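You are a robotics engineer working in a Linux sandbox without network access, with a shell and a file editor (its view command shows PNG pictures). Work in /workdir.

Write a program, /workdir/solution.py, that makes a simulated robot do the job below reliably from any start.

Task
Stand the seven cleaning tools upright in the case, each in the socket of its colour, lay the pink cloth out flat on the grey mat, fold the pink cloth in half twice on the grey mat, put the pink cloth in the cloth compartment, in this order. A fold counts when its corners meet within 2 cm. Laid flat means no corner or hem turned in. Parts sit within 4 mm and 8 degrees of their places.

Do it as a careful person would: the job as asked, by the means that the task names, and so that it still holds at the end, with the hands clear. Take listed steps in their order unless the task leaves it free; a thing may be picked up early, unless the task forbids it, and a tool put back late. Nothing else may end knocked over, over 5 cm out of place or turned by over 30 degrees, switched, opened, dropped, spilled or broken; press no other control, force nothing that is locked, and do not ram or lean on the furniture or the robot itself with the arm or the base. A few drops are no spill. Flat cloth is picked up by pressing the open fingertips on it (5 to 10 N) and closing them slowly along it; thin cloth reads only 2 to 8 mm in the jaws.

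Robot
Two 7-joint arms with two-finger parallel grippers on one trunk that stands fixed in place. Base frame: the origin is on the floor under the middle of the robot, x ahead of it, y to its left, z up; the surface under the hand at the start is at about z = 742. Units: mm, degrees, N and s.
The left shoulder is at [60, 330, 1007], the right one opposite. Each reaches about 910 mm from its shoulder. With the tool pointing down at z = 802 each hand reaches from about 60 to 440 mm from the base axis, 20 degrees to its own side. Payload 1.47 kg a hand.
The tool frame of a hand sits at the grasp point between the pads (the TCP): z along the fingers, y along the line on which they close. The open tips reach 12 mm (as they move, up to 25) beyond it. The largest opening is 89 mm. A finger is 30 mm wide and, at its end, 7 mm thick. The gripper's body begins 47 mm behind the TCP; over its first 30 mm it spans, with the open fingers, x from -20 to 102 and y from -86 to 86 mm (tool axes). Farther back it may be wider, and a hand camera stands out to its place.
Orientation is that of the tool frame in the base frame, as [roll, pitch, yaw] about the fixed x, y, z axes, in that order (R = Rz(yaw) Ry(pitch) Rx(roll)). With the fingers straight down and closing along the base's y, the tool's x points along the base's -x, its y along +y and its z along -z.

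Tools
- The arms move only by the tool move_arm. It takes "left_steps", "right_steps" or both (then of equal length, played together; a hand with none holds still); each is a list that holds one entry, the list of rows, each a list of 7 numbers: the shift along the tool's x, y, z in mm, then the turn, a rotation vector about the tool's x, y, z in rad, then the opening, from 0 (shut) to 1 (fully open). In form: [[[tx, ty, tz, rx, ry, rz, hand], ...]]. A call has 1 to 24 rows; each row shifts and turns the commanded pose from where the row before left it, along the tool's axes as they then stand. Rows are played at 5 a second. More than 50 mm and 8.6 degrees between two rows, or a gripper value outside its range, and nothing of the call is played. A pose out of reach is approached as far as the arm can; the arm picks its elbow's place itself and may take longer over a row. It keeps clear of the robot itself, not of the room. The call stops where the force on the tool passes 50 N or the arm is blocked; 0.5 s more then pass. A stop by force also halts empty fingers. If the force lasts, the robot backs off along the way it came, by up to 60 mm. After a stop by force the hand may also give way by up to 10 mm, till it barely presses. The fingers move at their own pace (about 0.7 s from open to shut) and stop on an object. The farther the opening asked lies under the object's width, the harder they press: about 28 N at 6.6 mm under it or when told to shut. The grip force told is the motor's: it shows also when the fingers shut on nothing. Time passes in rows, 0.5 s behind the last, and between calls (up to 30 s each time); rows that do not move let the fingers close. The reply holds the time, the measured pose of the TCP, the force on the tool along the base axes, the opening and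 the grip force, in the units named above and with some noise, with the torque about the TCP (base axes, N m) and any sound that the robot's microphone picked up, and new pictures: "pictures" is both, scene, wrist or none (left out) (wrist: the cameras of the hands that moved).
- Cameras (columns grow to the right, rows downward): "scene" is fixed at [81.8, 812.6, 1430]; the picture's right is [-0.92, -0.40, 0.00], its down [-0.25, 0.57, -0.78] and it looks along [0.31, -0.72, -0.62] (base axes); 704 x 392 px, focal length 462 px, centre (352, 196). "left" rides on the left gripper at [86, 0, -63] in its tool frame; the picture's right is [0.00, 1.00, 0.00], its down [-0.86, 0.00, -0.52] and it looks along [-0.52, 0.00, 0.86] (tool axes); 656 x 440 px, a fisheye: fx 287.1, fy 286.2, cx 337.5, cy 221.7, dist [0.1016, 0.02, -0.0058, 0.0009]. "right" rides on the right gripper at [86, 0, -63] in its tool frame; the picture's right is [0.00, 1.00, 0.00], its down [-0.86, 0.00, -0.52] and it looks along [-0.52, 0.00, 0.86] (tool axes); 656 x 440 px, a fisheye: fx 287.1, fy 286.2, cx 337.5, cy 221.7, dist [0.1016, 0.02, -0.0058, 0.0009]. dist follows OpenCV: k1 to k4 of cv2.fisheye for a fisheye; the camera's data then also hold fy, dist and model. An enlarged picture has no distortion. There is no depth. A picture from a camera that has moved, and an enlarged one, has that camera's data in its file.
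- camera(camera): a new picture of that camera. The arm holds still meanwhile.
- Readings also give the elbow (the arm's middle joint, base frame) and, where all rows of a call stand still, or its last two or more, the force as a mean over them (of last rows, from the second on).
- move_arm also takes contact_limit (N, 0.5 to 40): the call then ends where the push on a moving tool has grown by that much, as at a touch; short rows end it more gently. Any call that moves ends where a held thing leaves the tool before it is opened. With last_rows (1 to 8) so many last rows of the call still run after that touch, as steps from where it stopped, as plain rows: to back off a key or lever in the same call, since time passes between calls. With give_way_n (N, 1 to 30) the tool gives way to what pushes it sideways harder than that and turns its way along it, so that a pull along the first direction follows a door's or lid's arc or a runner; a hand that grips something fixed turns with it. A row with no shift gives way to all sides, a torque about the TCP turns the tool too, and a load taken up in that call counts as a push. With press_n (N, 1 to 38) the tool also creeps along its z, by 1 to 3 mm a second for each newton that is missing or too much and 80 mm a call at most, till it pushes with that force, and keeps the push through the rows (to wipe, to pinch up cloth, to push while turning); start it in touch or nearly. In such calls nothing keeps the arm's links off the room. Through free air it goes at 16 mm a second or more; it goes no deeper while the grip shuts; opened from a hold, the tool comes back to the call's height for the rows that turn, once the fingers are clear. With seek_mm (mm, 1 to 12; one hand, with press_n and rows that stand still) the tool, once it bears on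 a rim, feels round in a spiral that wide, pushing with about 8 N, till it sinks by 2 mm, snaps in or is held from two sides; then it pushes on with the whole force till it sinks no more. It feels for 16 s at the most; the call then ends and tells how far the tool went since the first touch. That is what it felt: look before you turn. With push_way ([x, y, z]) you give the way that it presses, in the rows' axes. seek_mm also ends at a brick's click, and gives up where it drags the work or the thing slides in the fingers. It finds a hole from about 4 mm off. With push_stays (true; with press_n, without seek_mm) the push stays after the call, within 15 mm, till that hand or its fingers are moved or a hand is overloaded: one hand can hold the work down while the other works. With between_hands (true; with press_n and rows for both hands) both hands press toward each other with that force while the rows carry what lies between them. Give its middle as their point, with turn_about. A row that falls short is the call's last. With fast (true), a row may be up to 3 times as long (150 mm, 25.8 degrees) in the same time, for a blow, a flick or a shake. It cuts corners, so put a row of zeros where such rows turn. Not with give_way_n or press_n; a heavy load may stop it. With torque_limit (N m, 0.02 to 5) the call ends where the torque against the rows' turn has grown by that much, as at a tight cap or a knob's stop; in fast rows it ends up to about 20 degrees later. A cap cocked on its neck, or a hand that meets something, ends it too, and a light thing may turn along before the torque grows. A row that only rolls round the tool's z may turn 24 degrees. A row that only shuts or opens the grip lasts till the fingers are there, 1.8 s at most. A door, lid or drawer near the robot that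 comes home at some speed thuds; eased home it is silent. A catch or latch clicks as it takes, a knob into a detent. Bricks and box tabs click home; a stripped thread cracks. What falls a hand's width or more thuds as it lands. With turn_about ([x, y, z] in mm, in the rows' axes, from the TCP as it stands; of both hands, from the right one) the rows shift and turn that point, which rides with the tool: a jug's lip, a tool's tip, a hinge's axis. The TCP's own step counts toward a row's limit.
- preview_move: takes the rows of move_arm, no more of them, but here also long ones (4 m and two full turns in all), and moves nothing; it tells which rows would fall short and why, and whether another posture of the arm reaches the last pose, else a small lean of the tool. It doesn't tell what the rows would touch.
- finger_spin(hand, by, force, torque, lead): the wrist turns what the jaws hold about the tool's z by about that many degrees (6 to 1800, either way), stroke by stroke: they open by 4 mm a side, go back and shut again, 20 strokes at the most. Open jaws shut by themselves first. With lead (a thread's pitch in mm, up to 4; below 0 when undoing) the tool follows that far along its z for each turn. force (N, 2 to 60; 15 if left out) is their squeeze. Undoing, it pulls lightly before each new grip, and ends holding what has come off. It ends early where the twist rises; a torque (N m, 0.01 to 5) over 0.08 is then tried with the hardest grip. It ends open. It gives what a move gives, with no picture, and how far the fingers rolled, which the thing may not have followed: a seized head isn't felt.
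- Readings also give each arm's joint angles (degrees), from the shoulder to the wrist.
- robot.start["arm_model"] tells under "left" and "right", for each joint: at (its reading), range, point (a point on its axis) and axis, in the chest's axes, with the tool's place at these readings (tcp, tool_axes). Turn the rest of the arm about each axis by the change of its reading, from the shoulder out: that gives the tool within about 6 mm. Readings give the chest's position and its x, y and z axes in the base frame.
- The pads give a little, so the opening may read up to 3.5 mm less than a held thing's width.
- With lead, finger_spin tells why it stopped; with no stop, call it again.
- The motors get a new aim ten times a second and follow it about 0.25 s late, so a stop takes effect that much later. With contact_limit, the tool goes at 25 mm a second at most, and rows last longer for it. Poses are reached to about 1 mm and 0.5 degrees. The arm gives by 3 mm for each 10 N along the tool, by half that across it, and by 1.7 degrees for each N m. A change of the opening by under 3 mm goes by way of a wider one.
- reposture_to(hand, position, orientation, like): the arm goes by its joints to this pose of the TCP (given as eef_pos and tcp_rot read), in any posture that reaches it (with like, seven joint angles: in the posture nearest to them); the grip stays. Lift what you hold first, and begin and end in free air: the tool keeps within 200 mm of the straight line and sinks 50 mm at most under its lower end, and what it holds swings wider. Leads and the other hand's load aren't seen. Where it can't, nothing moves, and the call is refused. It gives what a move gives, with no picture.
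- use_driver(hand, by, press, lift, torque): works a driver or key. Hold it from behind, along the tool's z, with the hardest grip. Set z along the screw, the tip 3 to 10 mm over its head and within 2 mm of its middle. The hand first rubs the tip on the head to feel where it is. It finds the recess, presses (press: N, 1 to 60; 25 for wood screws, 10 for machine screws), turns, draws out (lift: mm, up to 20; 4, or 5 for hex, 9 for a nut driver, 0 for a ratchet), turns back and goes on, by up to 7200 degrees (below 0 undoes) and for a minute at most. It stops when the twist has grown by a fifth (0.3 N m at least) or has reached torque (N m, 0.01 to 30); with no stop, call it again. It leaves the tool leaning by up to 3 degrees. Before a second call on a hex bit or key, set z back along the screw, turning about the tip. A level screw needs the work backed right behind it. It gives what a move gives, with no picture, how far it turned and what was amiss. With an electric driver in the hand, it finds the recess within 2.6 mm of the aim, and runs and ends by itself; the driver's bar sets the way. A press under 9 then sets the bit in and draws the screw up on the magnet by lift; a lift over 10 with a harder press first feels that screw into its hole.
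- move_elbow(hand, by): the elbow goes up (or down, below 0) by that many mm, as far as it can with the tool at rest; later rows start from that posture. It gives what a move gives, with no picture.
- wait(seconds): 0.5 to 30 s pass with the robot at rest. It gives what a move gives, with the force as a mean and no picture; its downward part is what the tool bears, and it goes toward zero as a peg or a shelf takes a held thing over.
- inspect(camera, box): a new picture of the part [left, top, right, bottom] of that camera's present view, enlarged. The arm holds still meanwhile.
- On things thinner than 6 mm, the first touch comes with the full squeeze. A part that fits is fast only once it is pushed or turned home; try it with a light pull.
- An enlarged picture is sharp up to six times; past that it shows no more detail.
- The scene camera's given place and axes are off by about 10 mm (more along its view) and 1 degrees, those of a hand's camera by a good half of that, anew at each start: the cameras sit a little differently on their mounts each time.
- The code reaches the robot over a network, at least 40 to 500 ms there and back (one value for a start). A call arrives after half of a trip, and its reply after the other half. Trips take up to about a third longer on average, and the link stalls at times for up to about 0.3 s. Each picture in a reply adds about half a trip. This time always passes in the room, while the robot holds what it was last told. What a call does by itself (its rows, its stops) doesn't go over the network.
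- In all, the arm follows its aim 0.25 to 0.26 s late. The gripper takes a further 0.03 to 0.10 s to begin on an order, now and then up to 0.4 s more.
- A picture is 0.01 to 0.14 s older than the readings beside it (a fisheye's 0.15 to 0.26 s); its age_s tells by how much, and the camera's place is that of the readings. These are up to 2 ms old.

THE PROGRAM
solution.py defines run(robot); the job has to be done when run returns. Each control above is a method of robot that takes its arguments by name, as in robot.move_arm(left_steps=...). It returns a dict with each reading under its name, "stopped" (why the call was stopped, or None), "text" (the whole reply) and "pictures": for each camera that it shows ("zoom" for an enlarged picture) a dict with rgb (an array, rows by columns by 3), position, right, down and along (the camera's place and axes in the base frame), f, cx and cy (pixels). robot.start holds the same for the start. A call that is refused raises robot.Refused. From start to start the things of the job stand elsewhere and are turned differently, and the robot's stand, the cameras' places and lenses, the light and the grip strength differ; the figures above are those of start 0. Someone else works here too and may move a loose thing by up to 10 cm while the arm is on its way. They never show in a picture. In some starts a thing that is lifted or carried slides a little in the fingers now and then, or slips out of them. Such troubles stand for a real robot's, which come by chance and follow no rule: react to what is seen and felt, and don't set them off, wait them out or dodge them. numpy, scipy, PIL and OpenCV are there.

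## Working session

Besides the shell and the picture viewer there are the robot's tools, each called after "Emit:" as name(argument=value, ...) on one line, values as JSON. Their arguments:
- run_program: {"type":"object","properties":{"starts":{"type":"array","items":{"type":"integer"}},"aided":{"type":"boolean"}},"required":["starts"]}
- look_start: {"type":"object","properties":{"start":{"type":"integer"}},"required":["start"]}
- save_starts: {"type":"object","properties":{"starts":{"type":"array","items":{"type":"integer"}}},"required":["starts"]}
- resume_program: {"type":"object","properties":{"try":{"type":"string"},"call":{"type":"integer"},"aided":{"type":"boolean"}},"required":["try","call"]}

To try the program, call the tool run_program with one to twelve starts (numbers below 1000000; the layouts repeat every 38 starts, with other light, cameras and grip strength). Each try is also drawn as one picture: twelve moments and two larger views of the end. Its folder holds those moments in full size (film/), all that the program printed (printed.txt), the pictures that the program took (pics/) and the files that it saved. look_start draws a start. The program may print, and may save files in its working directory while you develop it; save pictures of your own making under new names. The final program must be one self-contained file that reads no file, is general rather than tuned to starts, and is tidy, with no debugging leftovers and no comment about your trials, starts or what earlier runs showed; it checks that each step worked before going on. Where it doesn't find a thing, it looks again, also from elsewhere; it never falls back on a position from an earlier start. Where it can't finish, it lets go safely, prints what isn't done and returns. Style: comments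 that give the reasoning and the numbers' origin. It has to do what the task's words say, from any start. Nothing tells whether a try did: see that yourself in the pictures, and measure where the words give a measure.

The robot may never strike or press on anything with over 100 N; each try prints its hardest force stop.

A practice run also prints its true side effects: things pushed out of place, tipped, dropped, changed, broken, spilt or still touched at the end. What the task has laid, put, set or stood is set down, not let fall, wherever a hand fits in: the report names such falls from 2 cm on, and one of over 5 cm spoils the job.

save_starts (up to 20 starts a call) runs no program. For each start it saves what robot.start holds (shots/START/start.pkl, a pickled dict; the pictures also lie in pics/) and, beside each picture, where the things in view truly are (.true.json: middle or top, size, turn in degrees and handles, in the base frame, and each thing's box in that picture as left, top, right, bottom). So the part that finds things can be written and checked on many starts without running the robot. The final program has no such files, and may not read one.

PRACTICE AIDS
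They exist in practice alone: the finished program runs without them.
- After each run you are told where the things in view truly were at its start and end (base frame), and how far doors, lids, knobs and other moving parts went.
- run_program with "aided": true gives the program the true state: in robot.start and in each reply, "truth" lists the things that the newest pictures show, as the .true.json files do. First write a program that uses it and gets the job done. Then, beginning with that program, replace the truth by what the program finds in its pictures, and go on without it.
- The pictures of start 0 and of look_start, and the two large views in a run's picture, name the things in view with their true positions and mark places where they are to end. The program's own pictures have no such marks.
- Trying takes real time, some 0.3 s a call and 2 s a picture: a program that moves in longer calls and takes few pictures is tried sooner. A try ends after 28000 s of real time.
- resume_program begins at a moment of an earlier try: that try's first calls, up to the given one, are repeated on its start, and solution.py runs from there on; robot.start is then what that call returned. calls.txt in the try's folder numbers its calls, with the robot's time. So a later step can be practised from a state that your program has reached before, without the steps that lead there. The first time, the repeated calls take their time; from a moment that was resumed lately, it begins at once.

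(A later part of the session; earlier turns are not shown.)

```bash
cd /workdir && cat src/55_handling.py src/65_fold.py
```

```text
# ------------------------------------------------------------------------------------------
# Pinching cloth up, carrying it and laying it down
# ------------------------------------------------------------------------------------------
PINCH_GAP = 44.0    # from a narrower start, the pleat is too low to be held
FOLD_GAP = 54.0
HOVER = 55.0
PRESS = 8.0         # N
THINNEST = 0.7      # the fingers read under 0.3 mm on nothing and over 1 mm on cloth


def together(poses, rise=0.0, **options):
    """One leg of a move for several hands; a hand whose pose is None stays where it is."""
    return {hand: hand.to(pose and pose + rise * UP, **options)[hand] for hand, pose in poses.items()}


def arm_clearance(poses, gap):
    """The room between the two hands and arms (55 mm in radius, elbows up) at these poses."""
    shapes = []
    for hand, pose in poses.items():
        back = pose.to_local(hand.shoulder)
        wrist = pose.to_base(at_height(WRIST_ASIDE * unit(back[:2]), -WRIST_BACK))
        span, out = length(wrist - hand.shoulder), unit(wrist - hand.shoulder)
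        along = (UPPER_ARM ** 2 - FOREARM ** 2 + span ** 2) / (2 * span)
        elbow = hand.shoulder + along * out + np.sqrt(max(UPPER_ARM ** 2 - along ** 2, 0)) * unit(UP - out[2] * out)
        links = np.r_[np.linspace(pose.to_base(-WRIST_BACK * UP), wrist, 4), np.linspace(wrist, elbow, 14)]
        shapes.append([(pose.to_base(hand_points(hand, gap)[::3]), 0), (links, 55)])
    return min(cKDTree(a).query(b)[0].min() - radius_a - radius_b
               for (a, radius_a), (b, radius_b) in itertools.product(*shapes))


def pleat_poses(edge, tilts):
    """(cost, pose) for the ways to pinch a pleat into an edge, closing along it. Tilted inward,
    the fingers stand on their outer corners, just within the edge; otherwise on the inner ones."""
    for (rank, tilt), side in itertools.product(enumerate(tilts), (1, -1)):
        corner, inside = (-15, 6) if tilt > 0 else (15, 26 + tilt / 3)
        yield rank, Pose.putting(np.array([side * corner, 0, finger_reach(PINCH_GAP)]),
                                 at_height(edge.to_base((inside, 0)), MAT_Z),
                                 edge.turn + 90 - 90 * side, tilt * toward(edge.turn))


@dataclass(frozen=True)
class Hold:
    """The hands' poses on the cloth, with a frame between them whose x points to where the
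    cloth is to trail from them, and the share of a path's lean that there is room for."""
    frame: Frame
    poses: dict
    leaning: float = 1.0

    def moved(self, frame):
        """The same hold in another frame, which it gets to by the shorter turn."""
        frame = Frame(frame.middle, wrap(frame.turn, self.frame.turn))
        return Hold(frame, {hand: pose.moved_with(self.frame, frame) for hand, pose in self.poses.items()}, self.leaning)

    def at(self, frame, back=0.0, height=0.0, lean=0.0):
        """The poses when the hold is back short of another frame and that much higher, with
        the fingers leaning toward the trailing cloth as nearly as the arms allow."""
        poses = {}
        for hand, pose in self.moved(frame).poses.items():
            tip = pose.to_base(TIP) + at_height(back * toward(frame.turn), height)
            # One hand alone can turn the other way round instead.
            if len(self.poses) > 1 and abs(pose.yaw - hand.heading(tip)) > WRIST_TURN:
                raise Setback(f"the {hand.name} wrist can't turn that far")
            poses[hand] = hand.tip_pose(tip, pose.yaw, pose.lean + self.leaning * lean * toward(frame.turn))
        return poses

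    @property
    def present(self):
        """Where the frame of a one-handed hold has been taken to by now."""
        (hand, pose), = self.poses.items()
        start, now = (Frame(each.to_base(TIP)[:2], each.yaw) for each in (pose, hand.pose))
        return Frame(now.to_base(start.to_local(self.frame.middle)), self.frame.turn + now.turn - start.turn)

    @property
    def width(self):
        return length(np.subtract(*(pose.to_base(TIP)[:2] for pose in self.poses.values())))

    def widened(self, by):
        """The same hold with each hand that much further from the middle."""
        middle = np.mean([pose.to_base(TIP) for pose in self.poses.values()], axis=0)
        return replace(self, poses={hand: pose + by * unit(at_height(pose.to_base(TIP) - middle, 0))
                                    for hand, pose in self.poses.items()})


class Handler:
    """The motions that all work on the cloth is made of."""

    def __init__(self, site):
        self.site, self.rig = site, site.rig

    # -------------------------------------------------------------------------- planning
    def crowding(self, poses, gap=0.0):
        """0 where the hands have ample room at these poses, and infinite where they have none."""
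        for hand, pose in poses.items():
            if (not hand.reaches(pose) or abs(wrap(pose.yaw - hand.heading(pose.tcp))) > WRIST_TURN - 14
                    or self.site.clearance((pose + 6 * UP).to_base(hand_points(hand, gap))) < 5):
                return np.inf
        room = arm_clearance(poses, gap) if len(poses) > 1 else np.inf
        return max(40 - room, 0) / 10 if room > 15 else np.inf

    def pinches(self, options, gap=FOLD_GAP):
        """(cost, poses) for the combinations of each hand's options that there is room for."""
        usable = [[(cost, hand, Pose(pose.tcp, wrap(pose.yaw, hand.heading(pose.tcp)), pose.lean)) for cost, pose in choices
                   if self.holding(hand) or hand.reaches(pose + 50 * UP) and self.crowding({hand: pose}, gap) == 0][:6]
                  for hand, choices in options.items()]
        for combination in itertools.product(*usable):
            poses = {hand: pose for _, hand, pose in combination}
            cost = sum(cost + (wrap(pose.yaw - hand.heading(pose.tcp)) / 170) ** 4 for cost, hand, pose in combination)
            cost += self.crowding(poses, gap)
            if len(poses) > 1 and arm_clearance({hand: pose + (0 if self.holding(hand) else HOVER) * UP
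                                                 for hand, pose in poses.items()}, gap) < 5:
                continue
            if cost < np.inf:
                yield cost, poses

    def place(self, turn, shape, stations):
        """The cost and the best frame with that turn for laying down a shape: well within the
        mat, and with each hand's stations (given in that frame too) in its easy reach."""
        mat, turned = self.site.mat, Frame(np.zeros(2), turn)
        middles = level_grid(mat.middle, 190, 0, 5).reshape(-1, 1, 3)[..., :2]
        on_mat = mat.to_local(middles + turned.to_base(shape))
        rim = MAT_SIZE / 2 - np.abs(on_mat)
        cost = ((np.maximum(35 - rim, 0) / 25) ** 2 + (np.maximum(15 - rim, 0) / 4) ** 2).sum(axis=(1, 2))
        cost += length(on_mat.mean(axis=1)) / 300
        for hand, points in stations.items():
            distance = length(middles + turned.to_base(points) - hand.shoulder[:2])
            cost += ((np.maximum(distance - 660, 0) / 50) ** 2 + (np.maximum(310 - distance, 0) / 25) ** 2).sum(axis=1)
        return cost.min(), Frame(middles[np.argmin(cost), 0], turn)

    def choose(self, plans, path, purpose):
        """Hold and goal of the best (cost, hold, goal), counting the room along the path too."""
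        least, best = np.inf, None
        plans = [(cost + 4 * (1 - leaning), replace(hold, leaning=leaning), goal)
                 for cost, hold, goal in plans for leaning in (1, 0.6, 0.2)]
        for cost, hold, goal in sorted(plans, key=lambda plan: plan[0]):
            if cost >= least:
                break
            with suppress(Setback):
                cost += max(self.crowding(hold.at(goal, *station)) for station in (path[0], *path[-2:]))
                if cost < least:
                    least, best = cost, (hold, goal)
        if best is None:
            raise NoRoom(f"there is no room to {purpose}")
        return best

    # -------------------------------------------------------------------------- moving
    def holding(self, hand):
        return hand.asked_gap < 1 and hand.gap > THINNEST

    def check_hold(self, hands):
        if not all(self.holding(hand) for hand in hands):
            raise Slipped("the cloth is not between the fingers")

    def hover(self, hold, outline, gap=PINCH_GAP):
        """Brings the open hands over their places and makes sure that the cloth is still there."""
        hands = [hand for hand in self.rig.hands if hand in hold.poses and not self.holding(hand)]
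        for hand in self.rig.hands:
            if hand not in hold.poses and not self.holding(hand):
                self.rig.rest(hand)
        # The hand that is over the mat goes first, and each comes in from its own side.
        for hand in sorted(hands, key=lambda hand: length(hand.tip[:2] - outline.middle)):
            self.site.travel(hand, hold.widened(15).at(hold.frame, height=HOVER + 15)[hand], gap)
        self.rig.settle()
        if not outline.still_in(hands[-1].look()):
            raise Setback("the cloth is no longer where it was")
        return {hand: hold.poses[hand] for hand in hands}

    def press(self, poses, force):
        self.rig.move(together(poses, 30, stride=20), together(poses, 15, stride=15))
        self.rig.move(together(poses, 5, stride=10))
        self.rig.move(together(dict.fromkeys(poses), rows=8), press_n=force)

    def gather(self, hands, force=PRESS, slide=np.zeros(3)):
        """Closes the pressing fingers slowly, while the hand slides so far, and lifts a little."""
        rig = self.rig
        rig.move(together({hand: hand.pose + slide for hand in hands}, gap=0, rows=10),
                 together(dict.fromkeys(hands), rows=2), press_n=force)
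        closed = {hand: hand.pose for hand in hands}
        rig.move(together(closed, 10, stride=5), together(closed, 30, stride=15))
        self.check_hold(hands)

    def pinch(self, poses):
        self.press(poses, PRESS)
        self.gather(poses)

    def hoist(self, hold, goal, back, height, over):
        """Lifts the cloth till it hangs, moving over it by that much so as not to drag it, and
        takes it to where laying it down begins."""
        start, end = hold.frame.to_base((over, 0)), goal.to_base((back, 0))
        frames = [Frame(start + share * (end - start), hold.frame.turn + share * (goal.turn - hold.frame.turn))
                  for share in np.linspace(0, 1, 6 if len(hold.poses) > 1 else 2)]
        self.rig.move(together(hold.at(hold.frame, over / 2, height / 2), stride=25),
                      *(together(hold.at(frame, 0, height), stride=25) for frame in frames))
        self.check_hold(hold.poses)

    def stretch(self, hold, goal, back, height):
        """Moves the hands apart till the cloth between them is taut, and eases it a little."""
        if not self.rig.move(together(hold.widened(45).at(goal, back, height), stride=4), contact_limit=2):
            raise Slipped("the cloth did not come taut")
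        taut = Hold(goal, {hand: hand.pose for hand in hold.poses})
        hold = hold.widened((taut.width - hold.width - 4) / 2)
        self.rig.move(together(hold.at(goal, back, height)))
        return hold

    def lay(self, hold, goal, path):
        """Lets the cloth come to rest, then draws it down along the path."""
        rig = self.rig
        rig.move(together(hold.at(goal, *path[0]), stride=25), together(dict.fromkeys(hold.poses), rows=3))
        rig.move(*(together(hold.at(goal, *station), stride=np.clip(before[1] / 8, 10, 25))
                   for before, station in zip(path, path[1:])))
        self.check_hold(hold.poses)

    def release(self, hands):
        """Opens the fingers a little and rises. Leaning fingers first draw out sideways, or the
        lower one would lift the cloth again."""
        poses, drawn = {hand: hand.pose + 6 * UP for hand in hands}, {}
        for hand, pose in poses.items():
            across = unit(at_height(pose.axes[:, 1], 0))
            drawn[hand] = hand.raised(pose + -75 * (pose.axes[:, 2] @ across) * across, 4)
        self.rig.move(together(poses, gap=20, rows=3), together(drawn, stride=10))
        self.rig.move(together({hand: hand.raised(pose, 80) for hand, pose in drawn.items()}, stride=25))

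    def unpinch(self, hold, goal, draw=45, gap=PINCH_GAP, rise=95):
        """Undoes pinches by opening the fingers while they press and draw the cloth on so far."""
        rig = self.rig
        rig.move(together(hold.at(goal, 0, 5), stride=6))
        rig.move(together(dict.fromkeys(hold.poses), rows=5), press_n=5)
        ends = {hand: hand.pose + at_height(-draw * toward(goal.turn), 0) for hand in hold.poses}
        rig.move(together(Hold(goal, ends).widened(2).poses, gap=gap, rows=10), press_n=5)
        ends = {hand: hand.pose for hand in hold.poses}
        rig.move(together(ends, 20, stride=10), together({hand: hand.raised(pose, rise) for hand, pose in ends.items()}))
# ------------------------------------------------------------------------------------------
# Folding the cloth and putting it away
# ------------------------------------------------------------------------------------------
FOLD_PATH = ((205, 140, 0), (185, 112, 0), (130, 72, 0), (65, 30, 20), (0, 10, 35))
PACKET_PATH = ((175, 160, 0), (165, 135, 0), (130, 105, 0), (80, 65, 0), (25, 25, 0), (0, 10, 0))
PLEAT = 15.0        # how far the fold lies behind the fingertips that lay it down
OBLONG = rectangle(-PLEAT, HALF - PLEAT, HALF)
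PACKET = rectangle(-PLEAT, HALF - PLEAT, HALF / 2)
MARGIN = 8.0       # of the lower layer, bared for the second fold
PACKET_GAP, PACKET_BITE = 62.0, 48.0


class Folder(Spreader):
    """Each fold is made by lifting the cloth at the middles of two opposite sides, so that its
    halves hang side by side, and drawing it down again. That creases it along the fold only."""

    def __init__(self, site):
        super().__init__(site)
        self.trail = None       # the bearing from the last fold to the free edges

    def spine(self, outline):
        """Which side of the outline the last fold is."""
        return max(range(4), key=lambda k: np.cos(np.radians(outline.mid_side(k).turn - self.trail)))

    def off_middle(self, hand, hold):
        """The way from the hand's pleat to half way between the cloth's two ends. These are
        measured a little off the corners, which may stand up."""
        pleat = Frame(hand.tip[:2], wrap(hold.frame.turn + 90, bearing(hold.frame.middle - hand.tip[:2]), 180))
        lines = np.stack(np.meshgrid(np.arange(15, 50, 5), np.arange(-160, 160, 0.5), indexing="ij"), axis=-1)
        view = hand.look()
        pink = view.sample(pinkness(view), at_height(pleat.to_base(lines), MAT_Z + 2)) > 0
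        along = np.where(pink, lines[..., 1], 0)
        return toward(pleat.turn + 90) * np.median(along.max(axis=1) + along.min(axis=1)) / 2

    def drape(self, hold, goal):
        """Makes the fold, once the hands have pinched their pleats. A pleat that is off the
        middle would part the corners by twice as much, so it is undone and made again."""
        for _ in range(2):
            self.rig.settle()
            offsets = {hand: self.off_middle(hand, hold) for hand in hold.poses}
            log('even?', *offsets.values())
            if max(map(length, offsets.values())) < 70:
                break
            self.unpinch(hold, hold.frame, draw=0, gap=FOLD_GAP, rise=30)
            hold = replace(hold, poses={hand: pose + at_height(offsets[hand], 0) for hand, pose in hold.poses.items()})
            self.pinch(hold.poses)
        self.hoist(hold, goal, *FOLD_PATH[0][:2], over=0)
        self.lay(hold, goal, FOLD_PATH)
        self.release(hold.poses)
        self.trail = goal.turn

    def fold_once(self, outline):
        """The folded cloth is laid down turned, such that the arms can get at its long sides."""
        def next_cost(goal):
            edges = Frame(goal.to_base((-PLEAT, 0)), goal.turn), Frame(goal.to_base((HALF - PLEAT, 0)), goal.turn + 180)
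            return 2 * min((cost for cost, _ in self.pair_holds(edges, INWARD_TILT)), default=np.inf)

        holds = [option for k in (0, 1) for option in self.pair_holds((outline.mid_side(k), outline.mid_side(k + 2)), ANY_TILT)]
        turns = [turn + quarter for turn in range(20, 71, 10) for quarter in range(0, 360, 90)]
        hold, goal = self.choose(self.plans(holds, turns, OBLONG, FOLD_PATH, next_cost), FOLD_PATH, "fold the cloth")
        log('fold1', hold.frame.turn, goal.turn, [length(p.lean) for p in hold.poses.values()])
        hold = hold.moved(Frame(hold.frame.to_base((MARGIN / 2, 0)), hold.frame.turn))
        self.pinch(self.hover(hold, outline, 48))
        self.drape(hold, goal)
        self.known_corners = goal.to_base(OBLONG[1:3])

    def edge_under(self, hand, side):
        """How far inward of that side the hand sees the cloth begin, for each mm between its fingers."""
        self.rig.settle()
        grid = at_height(side.to_base(level_grid(np.array([10, 0]), 40, 0, 1.0)[24:-24, :, :2]), MAT_Z + 1)
        view = hand.look_closely(grid)
        return 50 - (view.resample(pinkness(view), grid) > 0).sum(axis=1)

    def catch_lower_layer(self, hand, pose, hems):
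        """Stands the fingers on the lower of two hems, and returns their pose there.

        Fingers take along only the layer that they touch. Closed a little, they raise it into
        an arch; if no mat shows under that, they are on the upper layer and push it back."""
        rig, inward = self.rig, at_height(toward(hems.turn), 0)
        for _ in range(4):
            place = pose + np.median(self.edge_under(hand, hems)) * inward
            self.press({hand: place}, PRESS)
            edge = np.median(self.edge_under(hand, hems))
            rig.move(hand.to(gap=FOLD_GAP - 18, rows=5), press_n=PRESS)
            arch = self.edge_under(hand, hems).max() - edge
            log('bare', edge, arch)
            if arch > -60:
                return place
            rig.move(hand.to(gap=FOLD_GAP, rows=5), hand.to(hand.pose + 14 * inward, stride=3), press_n=PRESS)
            rig.move(hand.to(hand.pose + 20 * UP, stride=10), hand.to(place + 40 * UP))
        raise Setback("the lower layer of the cloth could not be caught")

    def fold_again(self, outline):
        spine, hems = (outline.mid_side(self.spine(outline) + k) for k in (0, 2))
        plans = self.plans(self.pair_holds((spine, Frame(hems.to_base((-3.5, 0)), hems.turn)), INWARD_TILT),
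                           range(0, 360, 15), PACKET, FOLD_PATH,
                           lambda goal: min((cost for cost, _ in self.packet_holds(Frame(goal.to_base((-PLEAT, 0)), goal.turn))), default=np.inf))
        hold, goal = self.choose(plans, FOLD_PATH, "fold the cloth again")
        log('fold2', hold.frame.turn, goal.turn, [length(p.lean) for p in hold.poses.values()])
        poses = self.hover(hold, outline, FOLD_GAP)
        at_hems, at_spine = sorted(poses, key=lambda hand: length(poses[hand].tcp[:2] - hems.middle))
        poses[at_hems] = self.catch_lower_layer(at_hems, poses[at_hems], hems)
        self.press({at_spine: poses[at_spine]}, PRESS)
        self.gather(poses)
        self.drape(replace(hold, poses=poses), goal)
        self.known_corners = [goal.to_base((HALF - PLEAT, hold.frame.to_local(hems.middle)[1]))]

    def packet_holds(self, spine):
        """(cost, hold) for the left hand across the last fold, one finger beside the cloth: that
        is the one edge by which all four layers come along."""
        place = at_height(spine.to_base((PACKET_BITE - PACKET_GAP / 2, 0)), MAT_Z)
        options = [(abs(tilt) / 5, Pose.putting(finger_reach(PACKET_GAP) * UP, place + corner_drop(tilt) * UP,
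                                                spine.turn + 90 * side, tilt * toward(spine.turn + 90)))
                   for tilt in (0, 10, -10, 20, -20) for side in (1, -1)]
        frame = Frame(place[:2], spine.turn)
        return [(cost, Hold(frame, poses)) for cost, poses in self.pinches({self.rig.left: options}, PACKET_GAP)]

    def stow(self, outline):
        """Draws the packet into the compartment over a wall that has no tools behind it."""
        site, hand = self.site, self.rig.left
        spine = outline.mid_side(self.spine(outline))
        middle = site.case.to_base(COMPARTMENT_AT)
        goals = [Frame(middle - 50 * toward(turn), turn) for turn in site.case.turn + np.array([-90, 0, 90])]
        plans = [(cost + length(goal.middle - hand.shoulder[:2]) / 200 + length(goal.to_base((120, 0)) - hand.shoulder[:2]) / 200, hold, goal)
                 for cost, hold in self.packet_holds(spine) for goal in goals]
        hold, goal = self.choose(plans, PACKET_PATH, "put the cloth away")
        log('stow', hold.frame.turn, goal.turn, [length(p.lean) for p in hold.poses.values()])
        self.press(self.hover(hold, outline, PACKET_GAP), 10)
        # The finger on the cloth stays where it is, so that it doesn't shift the top layer.
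        self.gather([hand], 10, at_height((PACKET_GAP / 2 - 4) * toward(spine.turn), 0))
        hold = hold.moved(hold.present)
        self.rig.move(together(hold.at(hold.frame, 25, 80), stride=20), together(hold.at(hold.frame, 60, 150), stride=20))
        load = level_grid(hand.tip, 80, hand.tip[2] - 125, 20)
        site.travel(hand, hold.at(goal, *PACKET_PATH[0])[hand], load=load)
        self.check_hold([hand])
        self.lay(hold, goal, PACKET_PATH)
        self.release([hand])

    def look_in_case(self):
        site, hand = self.site, self.rig.left
        middle = at_height(site.case.to_base(COMPARTMENT_AT), CASE_FLOOR)
        self.rig.move(hand.to(hand.view_pose(middle, 330, above=18), OPEN))
        self.rig.settle()
        return Outline.seen(hand.look_closely(level_grid(middle, 130, CASE_FLOOR, 130)), middle, 160, CASE_FLOOR + 5)
```

```bash
cd /workdir && cat src/50_clothsee.py src/60_cloth.py
```

```text
# ------------------------------------------------------------------------------------------
# Seeing the cloth
# ------------------------------------------------------------------------------------------
OUTLINE_PITCH = 0.5


def pinkness(view):
    """Above 0 on the cloth. Red exceeds green there by a fifth of their sum or more, in light
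    and in shade; unlike on the red and the purple tool, blue lies between the two."""
    red, green, blue = cv2.split(cv2.GaussianBlur(view.rgb, (0, 0), 0.7))
    excess = red - green
    return np.minimum.reduce([excess - 0.13 * (red + green) - 3,
                              4 * (blue - green - 0.06 * excess), 2 * (red - blue) + 0.3 * excess])


@dataclass
class Corner:
    """A sharp, jutting point of the cloth's outline."""
    along: float            # how far round the outline it is
    at: np.ndarray
    sides: np.ndarray       # unit vectors away from the point, forward and back along the outline
    runs: np.ndarray        # how far the outline keeps about straight along each of them
    blunt: float            # how far the outline stays behind the point where the sides meet
    height: float

    @property
    def promise(self):
        """From 0 to 1: how much this looks like one of the cloth's own corners, lying free.
        Those are sharp and square with straight hems, where a fold is rounded and raised."""
        angle = np.degrees(np.arccos(np.clip(self.sides[0] @ self.sides[1], -1, 1)))
        return (np.exp(-((angle - 88) / 25) ** 2 - (self.blunt / 1.6) ** 2 - (self.height / 8) ** 2)
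                * np.sqrt(np.prod(np.clip(self.runs / 45, 0, 1))))


class Outline:
    """The cloth's outline, anticlockwise, as it falls on the level z that the cloth lies on."""

    def __init__(self, points, z=MAT_Z):
        self.points, self.z = points, z
        self.heights = np.zeros(len(points))
        self.share = cv2.contourArea(points.astype(np.float32)) / CLOTH_SIZE ** 2
        self.middle = (points.min(axis=0) + points.max(axis=0)) / 2

    @classmethod
    def seen(cls, view, middle, half, z=MAT_Z):
        """The outline of the largest pink patch within half of middle, or None."""
        pitch = max(OUTLINE_PITCH, half / 600)
        grid = level_grid(middle, half, z, pitch)
        pink = view.resample(pinkness(view), grid) > 0
        contours, _ = cv2.findContours(pink.astype(np.uint8), cv2.RETR_EXTERNAL, cv2.CHAIN_APPROX_NONE)
        contour = max(contours, key=cv2.contourArea, default=None)
        if contour is None or cv2.contourArea(contour) * pitch ** 2 < 0.05 * CLOTH_SIZE ** 2:
            return None
        if cv2.contourArea(contour, oriented=True) < 0:
            contour = contour[::-1]
        points = gaussian_filter1d(grid[contour[:, 0, 1], contour[:, 0, 0], :2], 1.0, axis=0, mode="wrap")
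        way = np.r_[0, np.cumsum(length(np.diff(points, axis=0)))]
        even = np.arange(0, way[-1], OUTLINE_PITCH)
        return cls(np.stack([np.interp(even, way, column) for column in points.T], axis=1), z)

    def grown(self, margin):
        """The outline's points, that much further out, on its level."""
        forward = unit(np.roll(self.points, -6, axis=0) - np.roll(self.points, 6, axis=0))
        return at_height(self.points + margin * forward[:, ::-1] * [1, -1], self.z)

    def measure_heights(self, view, others):
        """Each point of the outline lies somewhere on its ray in the view that it came from:
        no lower than where that ray first runs over pink in all the other views."""
        levels = np.arange(0.0, 41.0, 2.0)
        feet = self.grown(-1.5)
        rays = (view.position - feet) / (view.position[2] - self.z)
        points = feet + levels[:, None, None] * rays
        pink = np.all([(other.sample(pinkness(other), points) > 0) | ~other.shows(points) for other in others], axis=0)
        pink[-1] = True
        self.heights = levels[np.argmax(pink, axis=0)]

    def still_in(self, view):
        """Whether all the pink in a later view can belong to a cloth within this outline."""
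        grid = level_grid(self.middle, 260, self.z, 4.0)
        pink = grid[view.resample(pinkness(view), grid) > 0]
        polygon = self.points[::8].astype(np.float32)
        # A heap is up to 60 mm high, so each ray is followed that far up.
        rays = (view.position - pink) / (view.position[2] - self.z)
        within = [any(cv2.pointPolygonTest(polygon, tuple((foot + height * ray)[:2]), True) > -8
                      for height in (0, 20, 40, 60)) for foot, ray in zip(pink[::7], rays[::7])]
        return len(within) > 10 and np.mean(within) > 0.93

    def _indices(self, along, start, stop):
        steps = (along + np.arange(start, stop, np.sign(stop - start) * OUTLINE_PITCH)) / OUTLINE_PITCH
        return np.rint(steps).astype(int) % len(self.points)

    def _stretch(self, along, start, stop):
        """The outline from start to stop mm beyond a point on it (negative: before it)."""
        return self.points[self._indices(along, start, stop)]

    @cached_property
    def corners(self):
        reach = int(5 / OUTLINE_PITCH)
        chords = (np.roll(self.points, -reach, axis=0) - self.points) @ [1, 1j]
        bend = np.degrees(np.angle(chords * np.roll(chords, reach).conj()))
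        corners = []
        for index in np.flatnonzero((bend > 35) & (bend == maximum_filter1d(bend, 2 * reach, mode="wrap"))):
            along, anchors, sides, runs = index * OUTLINE_PITCH, [], [], []
            for way in (1, -1):
                near, far = self._stretch(along, 2.5 * way, 10 * way), self._stretch(along, 2.5 * way, 330 * way)
                side = unit(near[-4:].mean(axis=0) - near[:4].mean(axis=0))
                # A hem may curve gently; it has ended where it has swerved by 30 degrees.
                swerved = unit(far[reach:] - far[:-reach]) @ side < np.cos(np.radians(30))
                anchors.append(near.mean(axis=0))
                sides.append(side)
                runs.append(5 + OUTLINE_PITCH * np.argmax(np.r_[swerved, True]))
            meet = anchors[0] + sides[0] * np.linalg.lstsq(np.c_[sides[0], -sides[1]], anchors[1] - anchors[0], rcond=None)[0][0]
            corners.append(Corner(along, self.points[index], np.array(sides), np.array(runs),
                                  length(self._stretch(along, -4, 4) - meet).min(),
                                  np.percentile(self.heights[self._indices(along, -14, 14)], 70)))
        return sorted(corners, key=lambda corner: -corner.promise)

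    def edge(self, along):
        """The frame at a point of the outline whose x points inward, and how unfit the edge is
        there to be pinched: 0 where it is straight and on the ground, 1 where that is doubtful."""
        piece = self._stretch(along, -22, 22)
        frame = Frame(piece[22:-22].mean(axis=0), bearing(piece[-1] - piece[0]) + 90)
        return frame, np.ptp(frame.to_local(piece)[:, 0]) / 10 + self.heights[self._indices(along, -22, 22)].mean() / 12

    def hems(self):
        """(corner, way, length, other corner or None) for each straight stretch of the outline
        that leaves a likely corner, forward (way 1) or back (-1)."""
        corners = [corner for corner in self.corners if corner.promise > 0.2]
        for corner, way in itertools.product(corners, (1, -1)):
            offsets = self._stretch(corner.along, 0, 320 * way)[4::4] - corner.at
            # Row k holds how far the points up to k lie from the chord to point k.
            astray = np.tril(np.abs(unit(offsets) @ (offsets[:, ::-1] * [1, -1]).T)).max(axis=1)
            straight = offsets[:np.flatnonzero(astray < 10)[-1] + 1]
            end = np.argmax(straight @ unit(straight[-1]) - 0.5 * np.arange(len(straight)))
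            other = next((other for other in corners if length(other.at - corner.at - straight[end]) < 12), None)
            yield corner, way, (way * (other.along - corner.along)) % (len(self.points) * OUTLINE_PITCH) if other else 2.0 * end, other

    @cached_property
    def quad(self):
        """The four corners, anticlockwise, in which lines along the sides of a flat or folded
        cloth meet."""
        box = cv2.boxPoints(cv2.minAreaRect(self.points.astype(np.float32)))
        quad = box[np.argsort([bearing(point - box.mean(axis=0)) for point in box])].astype(float)
        for _ in range(2):
            normals, distances = [], []
            for start, end in zip(quad, np.roll(quad, -1, axis=0)):
                side = Frame((start + end) / 2, bearing(end - start))
                along, inward = side.to_local(self.points).T
                near = (np.abs(along) < 0.4 * length(end - start)) & (inward < side.to_local(self.middle)[1] / 2)
                slope, offset = np.polyfit(along[near], inward[near], 1) if near.sum() > 20 else (0, 0)
                normals.append(toward(side.turn + np.degrees(np.arctan(slope)) + 90))
                distances.append(normals[-1] @ side.to_base((0, offset)))
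            quad = np.array([np.linalg.solve([normals[k - 1], normals[k]], [distances[k - 1], distances[k]])
                             for k in range(4)])
        return quad

    @property
    def sides(self):
        """The lengths of the quad's sides; side k runs from its corner k to the next."""
        return length(np.roll(self.quad, -1, axis=0) - self.quad)

    @property
    def missing(self):
        """How far the cloth stays behind each corner of the quad."""
        return cKDTree(self.points).query(self.quad)[0]

    def mid_side(self, k):
        """The frame on the outline half way along a side of the quad, its x pointing across.
        What a hem lacks in length has gone into ridges, which show as kinks in the outline."""
        middles = (self.quad + np.roll(self.quad, -1, axis=0)) / 2
        frame = Frame(middles[k % 4], bearing(middles[(k + 2) % 4] - middles[k % 4]))
        inward, along = frame.to_local(self.points).T
        start, end = along[inward < 25].min(), along[inward < 25].max()
        stations = np.linspace(start + 20, end - 20, 35)
        edge = np.array([inward[np.abs(along - station) < 1].min() for station in stations])
        kinks = np.abs(np.diff(edge) - np.median(np.diff(edge))) ** 3 + 0.01
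        lacking = np.clip(CLOTH_SIZE + 5 - (end - start), 0, 16) * (end - start > 1.5 * HALF)
        shift = lacking / 2 * np.average(np.repeat([-1, 1], 17), weights=kinks)
        return Frame(frame.to_base((edge[13:22].mean(), stations[17] + shift)), frame.turn)


# ------------------------------------------------------------------------------------------
# Spreading the cloth
# ------------------------------------------------------------------------------------------
# A pinch leaves a crease. From this far off a corner on, the cloth's weight flattens it again;
# nearer, the corner would stay turned up.
OFF_CORNER = 46.0
# Standing on their corners, the fingers take the cloth along; standing flat, they often slide.
INWARD_TILT = (12, 20, 28)
ANY_TILT = (*INWARD_TILT, 0, -12, -22, -32)
# Ways of laying hanging cloth down, as (distance from the end, height, lean). The hands go
# further than the cloth is long, so that its end is dragged a little and can't tuck under.
STRIP_PATH = ((420, 370, 0), (310, 325, 0), (170, 225, 0), (0, 150, 0))
TRIANGLE_PATH = ((300, 230, 0), (215, 180, 0), (100, 110, 0), (25, 45, 15), (0, 15, 25))
SHEET_PATH = ((290, 235, 0), (215, 190, 0), (100, 115, 0), (25, 50, -10), (-8, 28, -20), (0, 10, -15))


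def rectangle(near, far, half):
    return np.array([(near, -half), (far, -half), (far, half), (near, half)], float)


# Where the cloth ends up, from the line between the hands.
TRIANGLE = np.array([(0, -150), (0, 150), (200, 0)])
SHEET = rectangle(-90, CLOTH_SIZE - 90, HALF)
SHEET_TURNS = np.arange(-15, 16, 5)     # more would not fit on the mat


class Spreader(Handler):
    """Gets the cloth from any heap to lying flat on the mat.

    One hand takes it beside a free corner and draws it out into a strip, whose far end is the
    opposite corner. Laid down by these two, it forms a triangle with a third corner at the apex.
    Held beside two neighbouring corners, it hangs open and is laid out."""

    def __init__(self, site):
        super().__init__(site)
        self.known_corners = []     # where the last step has left corners of the cloth

    def overview(self, hand):
        """A view from over the mat, and the cloth's rough outline in it."""
        rig, mat = self.rig, self.site.mat
        if not self.holding(rig.other(hand)):
            rig.rest(rig.other(hand))
        with suppress(FellShort):
            rig.move(hand.to(hand.view_pose(at_height(mat.middle, MAT_Z), 420, above=18), OPEN))
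        rig.settle()
        return Outline.seen(hand.look(), mat.middle, 450)

    def look(self, hand=None, heights=False):
        """The outline of the cloth on the mat; its heights take three more views."""
        rig, hand = self.rig, hand or self.rig.right
        outline = self.overview(hand)
        if outline is None or np.any(np.abs(self.site.mat.to_local(outline.middle)) > MAT_SIZE / 2):
            raise Astray("the cloth is not on the mat")
        view = hand.look_closely(outline.grown(12))
        outline = Outline.seen(view, outline.middle, 240) or outline
        if heights:
            others = []
            for slant, aside in ((28, 0), (-12, 26), (-12, -26)):
                rig.move(hand.to(hand.view_pose(at_height(outline.middle, MAT_Z), 380, slant, above=18, aside=aside)))
                rig.settle()
                others.append(hand.look_closely(outline.grown(20)))
            outline.measure_heights(view, others)
        return outline

    def likelihood(self, corner):
        return corner.promise + any(length(corner.at - known) < 45 for known in self.known_corners) / 2

    def pair_holds(self, edges, tilts, sides=(1, -1)):
        """(cost, hold) for the ways in which the two hands can pinch pleats into two edges.
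        The cloth is to trail to the left (side 1) or the right (-1) of the line between them."""
        middle, line = (edges[0].middle + edges[1].middle) / 2, bearing(edges[1].middle - edges[0].middle)
        ahead = np.mean([hand.heading(middle) for hand in self.rig.hands])
        hands = self.rig.hands[::-1] if wrap(line - ahead) > 0 else self.rig.hands
        for cost, poses in self.pinches({hand: pleat_poses(edge, tilts) for hand, edge in zip(hands, edges)}):
            for side in sides:
                yield cost, Hold(Frame(middle, line + 90 * side), poses)

    def plans(self, holds, turns, shape, path, sequel=lambda goal: 0):
        """(cost, hold, goal) for laying each hold down with each turn that leaves the arms
        uncrossed. sequel gives what the next step will cost from there."""
        places = {}
        for (cost, hold), turn in itertools.product(holds, turns):
            tips = {hand: hold.frame.to_local(pose.to_base(TIP)) for hand, pose in hold.poses.items()}
            if tips[self.rig.left][1] * np.cos(np.radians(turn)) <= 0:
                continue
            if turn not in places:
                strain, goal = self.place(turn, shape, {hand: [tip, tip + (0.85 * path[0][0], 0)] for hand, tip in tips.items()})
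                places[turn] = strain + sequel(goal), goal.middle
            strain, middle = places[turn]
            yield cost + strain, hold, Frame(middle, wrap(turn, hold.frame.turn))

    def first_hold(self, outline):
        """The best one-handed hold beside a free corner, and whether that corner lies back along
        the outline (way 1) or ahead (-1). Failing that, a hold away from any corner."""
        edges, options = [], []
        for corner, way in itertools.product(outline.corners[:5], (1, -1)):
            edge, doubt = outline.edge(corner.along + way * OFF_CORNER)
            short = max(OFF_CORNER - corner.runs[int(way < 0)], 0)
            edges.append((doubt - 2 * self.likelihood(corner) + short / 30, edge, way))
        for along in np.arange(0, len(outline.points) * OUTLINE_PITCH, 30):
            edges.append((*outline.edge(along)[::-1], 1))
        for doubt, edge, way in sorted(edges, key=lambda entry: entry[0]):
            if len(options) < 12 and all(length(corner.at - edge.middle) > OFF_CORNER - 8
                                         for corner in outline.corners if corner.promise > 0.4):
                options += [(doubt + cost / 20 + way * hand.side / 10 + hand.side / 10, Hold(edge, poses), way)
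                            for hand in self.rig.hands for cost, poses in self.pinches({hand: pleat_poses(edge, ANY_TILT)})]
        if not options:
            raise Astray("no edge of the cloth can be reached")
        return min(options, key=lambda option: option[0])[1:]

    def draw_out(self, hold, twist):
        """Lifts the cloth by one hand and drags its lower end into the other one's reach."""
        (hand,), hold, plans = hold.poses, hold.moved(hold.present), []
        for turn in range(50, 151, 10):
            cost, goal = self.place(-hand.side * turn, [(80, 0), (200, -60), (200, 60), (370, 0)],
                                    {hand: [(0, 0), (360, 0)], self.rig.other(hand): [(200, -50), (200, 50)]})
            plans += [(cost + abs(turn - 100) / 100 + abs(off) / 30,
                       Hold(Frame(hold.frame.middle, hold.frame.turn + twist + off), hold.poses), goal)
                      for off in range(-60, 61, 20)]
        hold, goal = self.choose(plans, STRIP_PATH, "draw the cloth out")
        self.hoist(hold, goal, *STRIP_PATH[0][:2], over=80)
        self.lay(hold, goal, STRIP_PATH)
        return goal

    def far_edges(self, hand, strip, anyhow):
        """Looks at the free end of a strip for places beside the corner there."""
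        end = strip.to_base((220, 0))
        with suppress(FellShort):
            self.rig.move(hand.to(hand.view_pose(at_height(end, MAT_Z), 300, 10), OPEN))
        self.rig.settle()
        outline = Outline.seen(hand.look_closely(at_height(strip.to_base(rectangle(60, 340, 130)), MAT_Z)), end, 200)
        if outline is None:
            raise Slipped("the cloth is not where it was laid")
        options, furthest = [], strip.to_local(outline.points)[:, 0].max()
        for corner, way in itertools.product(outline.corners, (1, -1)):
            edge, doubt = outline.edge(corner.along + way * OFF_CORNER)
            if strip.to_local(corner.at)[0] > furthest - 15 and (anyhow or corner.promise > 0.4 and doubt < 0.7):
                options.append((doubt - corner.promise, edge))
        log('far', [(round(c.promise, 2), strip.to_local(c.at), c.runs) for c in outline.corners if strip.to_local(c.at)[0] > furthest - 30], [round(o[0], 2) for o in options[:4]])
        return outline, [edge for _, edge in sorted(options, key=lambda option: option[0])]

    def apex_edges(self, hand):
        """Looks for the free corner at the end of the hem that begins by the other hand, and for
        the place beside it on its other hem."""
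        outline, edges = self.look(hand), []
        for corner in outline.corners:
            offset = self.rig.other(hand).tip[:2] - corner.at
            facing = corner.sides @ unit(offset)
            edge, doubt = outline.edge(corner.along + (1, -1)[np.argmin(facing)] * OFF_CORNER)
            if corner.promise > 0.2: log('apex', corner.promise, length(offset), facing, doubt)
            if corner.promise > 0.3 and 215 < length(offset) < 280 and facing.max() > 0.9 and doubt < 0.7:
                edges.append(edge)
        return outline, edges

    def join(self, anchor, outline, edges, side, width, turns, shape, path, sequel=lambda goal: 0):
        """The free hand joins the anchoring one on one of these edges, and they lay the cloth
        down, trailing to the left (side 1) or right (-1) of the line from the anchor to the
        other hand. Returns hold and goal, or None if there is no way to."""
        first, = anchor.poses
        second = self.rig.other(first)
        for edge in edges:
            line = bearing(edge.middle - first.tip[:2])
            frame = Frame((edge.middle + first.tip[:2]) / 2, line + 90 * side)
            options = self.pinches({first: [(0, first.pose)], second: pleat_poses(edge, ANY_TILT)})
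            for _, poses in sorted(options, key=lambda option: option[0]):
                # Each hand will turn its pleat to run toward the other.
                twists = {first: line - anchor.present.turn, second: line + 180 - edge.turn}
                slack = Hold(frame, {hand: Pose.putting(TIP, at_height(pose.to_base(TIP), MAT_Z), pose.yaw + wrap(twists[hand]),
                                                        INWARD_TILT[0] * toward(line + 180 * (hand is second)))
                                     for hand, pose in poses.items()})
                plans = self.plans([(0, slack.widened((width - slack.width) / 2))],
                                   turns + 90 * (side - first.side), shape, path, sequel)
                try:
                    hold, goal = self.choose(plans, path, "lay the cloth down")
                except NoRoom:
                    continue
                self.pinch(self.hover(Hold(frame, poses), outline))
                return self.lay_taut(hold, goal, path), goal
        return None

    def lay_taut(self, hold, goal, path):
        back, height = path[1][0], path[0][1]
        slack = hold.widened((length(self.rig.left.tip - self.rig.right.tip) - hold.width) / 2 - 6)
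        self.hoist(slack, goal, back, height, over=HALF / 2)
        hold = self.stretch(hold, goal, back, height)
        self.lay(hold, goal, path)
        return hold

    def open_up(self, outline):
        """From a heap by way of strip and triangle to the open sheet."""
        anchor, way = self.first_hold(outline)
        first, = anchor.poses
        second = self.rig.other(first)

        def apex_cost(goal):
            """Will the second arm get past the first one to the apex?"""
            tips = {first: (0, 150 * way), second: (160, -20 * way)}
            poses = {hand: Pose.putting(TIP, at_height(goal.to_base(tip), MAT_Z + HOVER * (hand is second)),
                                        hand.heading(goal.middle)) for hand, tip in tips.items()}
            return (max(40 - arm_clearance(poses, 0), 0) / 10
                    + max(length((poses[second].tcp - second.shoulder)[:2]) - 660, 0) / 15)

        log('anchor', first.name, way, anchor.frame.middle)
        self.pinch(self.hover(anchor, outline))
        self.known_corners = []
        for attempt, twist in enumerate((0, 60, -60)):
            seen = self.far_edges(second, self.draw_out(anchor, twist), attempt == 2)
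            if self.join(anchor, *seen, way, 300, way * np.arange(-40, 21, 10), TRIANGLE, TRIANGLE_PATH, apex_cost):
                self.known_corners = [second.tip[:2]]
                self.release([second])
                laid = self.join(anchor, *self.apex_edges(second), -way, 245, SHEET_TURNS, SHEET, SHEET_PATH)
                return self.unpinch(*laid) if laid else self.release([first])
            self.rig.rest(second)
        raise Setback("the second hand found no place on the cloth")

    def lay_by_end(self, outline):
        """Lays the cloth out anew from two free corners with a whole hem between them, held
        beside them on their other hems. Tells whether there were such corners."""
        options = []
        for corner, way, size, other in outline.hems():
            if other and way > 0 and abs(size - CLOTH_SIZE) < 22:
                edges, doubts = zip(outline.edge(corner.along - OFF_CORNER), outline.edge(other.along + OFF_CORNER))
                plans = self.plans(self.pair_holds(edges, ANY_TILT, (1,)), np.r_[SHEET_TURNS, SHEET_TURNS + 180], SHEET, SHEET_PATH)
                log('end', corner.at, size, doubts, corner.promise, other.promise)
                if max(doubts) < 1:
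                    with suppress(NoRoom):
                        options.append((sum(doubts) - self.likelihood(corner) - self.likelihood(other),
                                        *self.choose(plans, SHEET_PATH, "lay the cloth out")))
        if options:
            _, hold, goal = min(options, key=lambda option: option[0])
            self.pinch(self.hover(hold, outline))
            self.known_corners = []
            self.unpinch(self.lay_taut(hold, goal, SHEET_PATH), goal)
        return bool(options)

    def on_mat(self, outline):
        return np.all(np.abs(self.site.mat.to_local(outline.points)) < MAT_SIZE / 2)

    def is_flat(self, outline):
        """A hem turned in takes 20 mm off two sides, and a corner turned in leaves 15 missing."""
        log('flat?', outline.share, outline.sides, outline.missing, outline.heights.max(), self.on_mat(outline))
        return (outline.share > 0.95 and np.all(np.abs(outline.sides - CLOTH_SIZE) < 14) and outline.missing.max() < 9
                and self.on_mat(outline))

    def spread(self):
        """Works on the cloth until it lies flat on the mat."""
        for _ in range(6):
            if self.is_flat(self.look()):
                return
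            outline = self.look(heights=True)
            if not self.lay_by_end(outline):
                self.open_up(outline)
        raise Setback("the cloth would not lie flat")

    def let_go(self):
        """Lowers what the hands hold to the mat, lets go of it and takes them clear."""
        rig = self.rig
        hands = [hand for hand in rig.hands if self.holding(hand)]
        for hand in rig.hands:
            if hand not in hands:
                rig.move(hand.to(gap=max(hand.asked_gap, 20)))
                rig.rest(hand)
        if hands:
            middle = np.mean([hand.tip for hand in hands], axis=0)
            shift = at_height(self.site.mat.middle - middle[:2], 0) * (middle[2] > MAT_Z + 100)
            rig.move(*(together({hand: hand.tip_pose(at_height(hand.tip + shift, z), hand.pose.yaw, hand.pose.lean)
                                 for hand in hands}, stride=20) for z in (middle[2], MAT_Z + 25)))
            self.release(hands)
        for hand in hands:
            rig.rest(hand)
```

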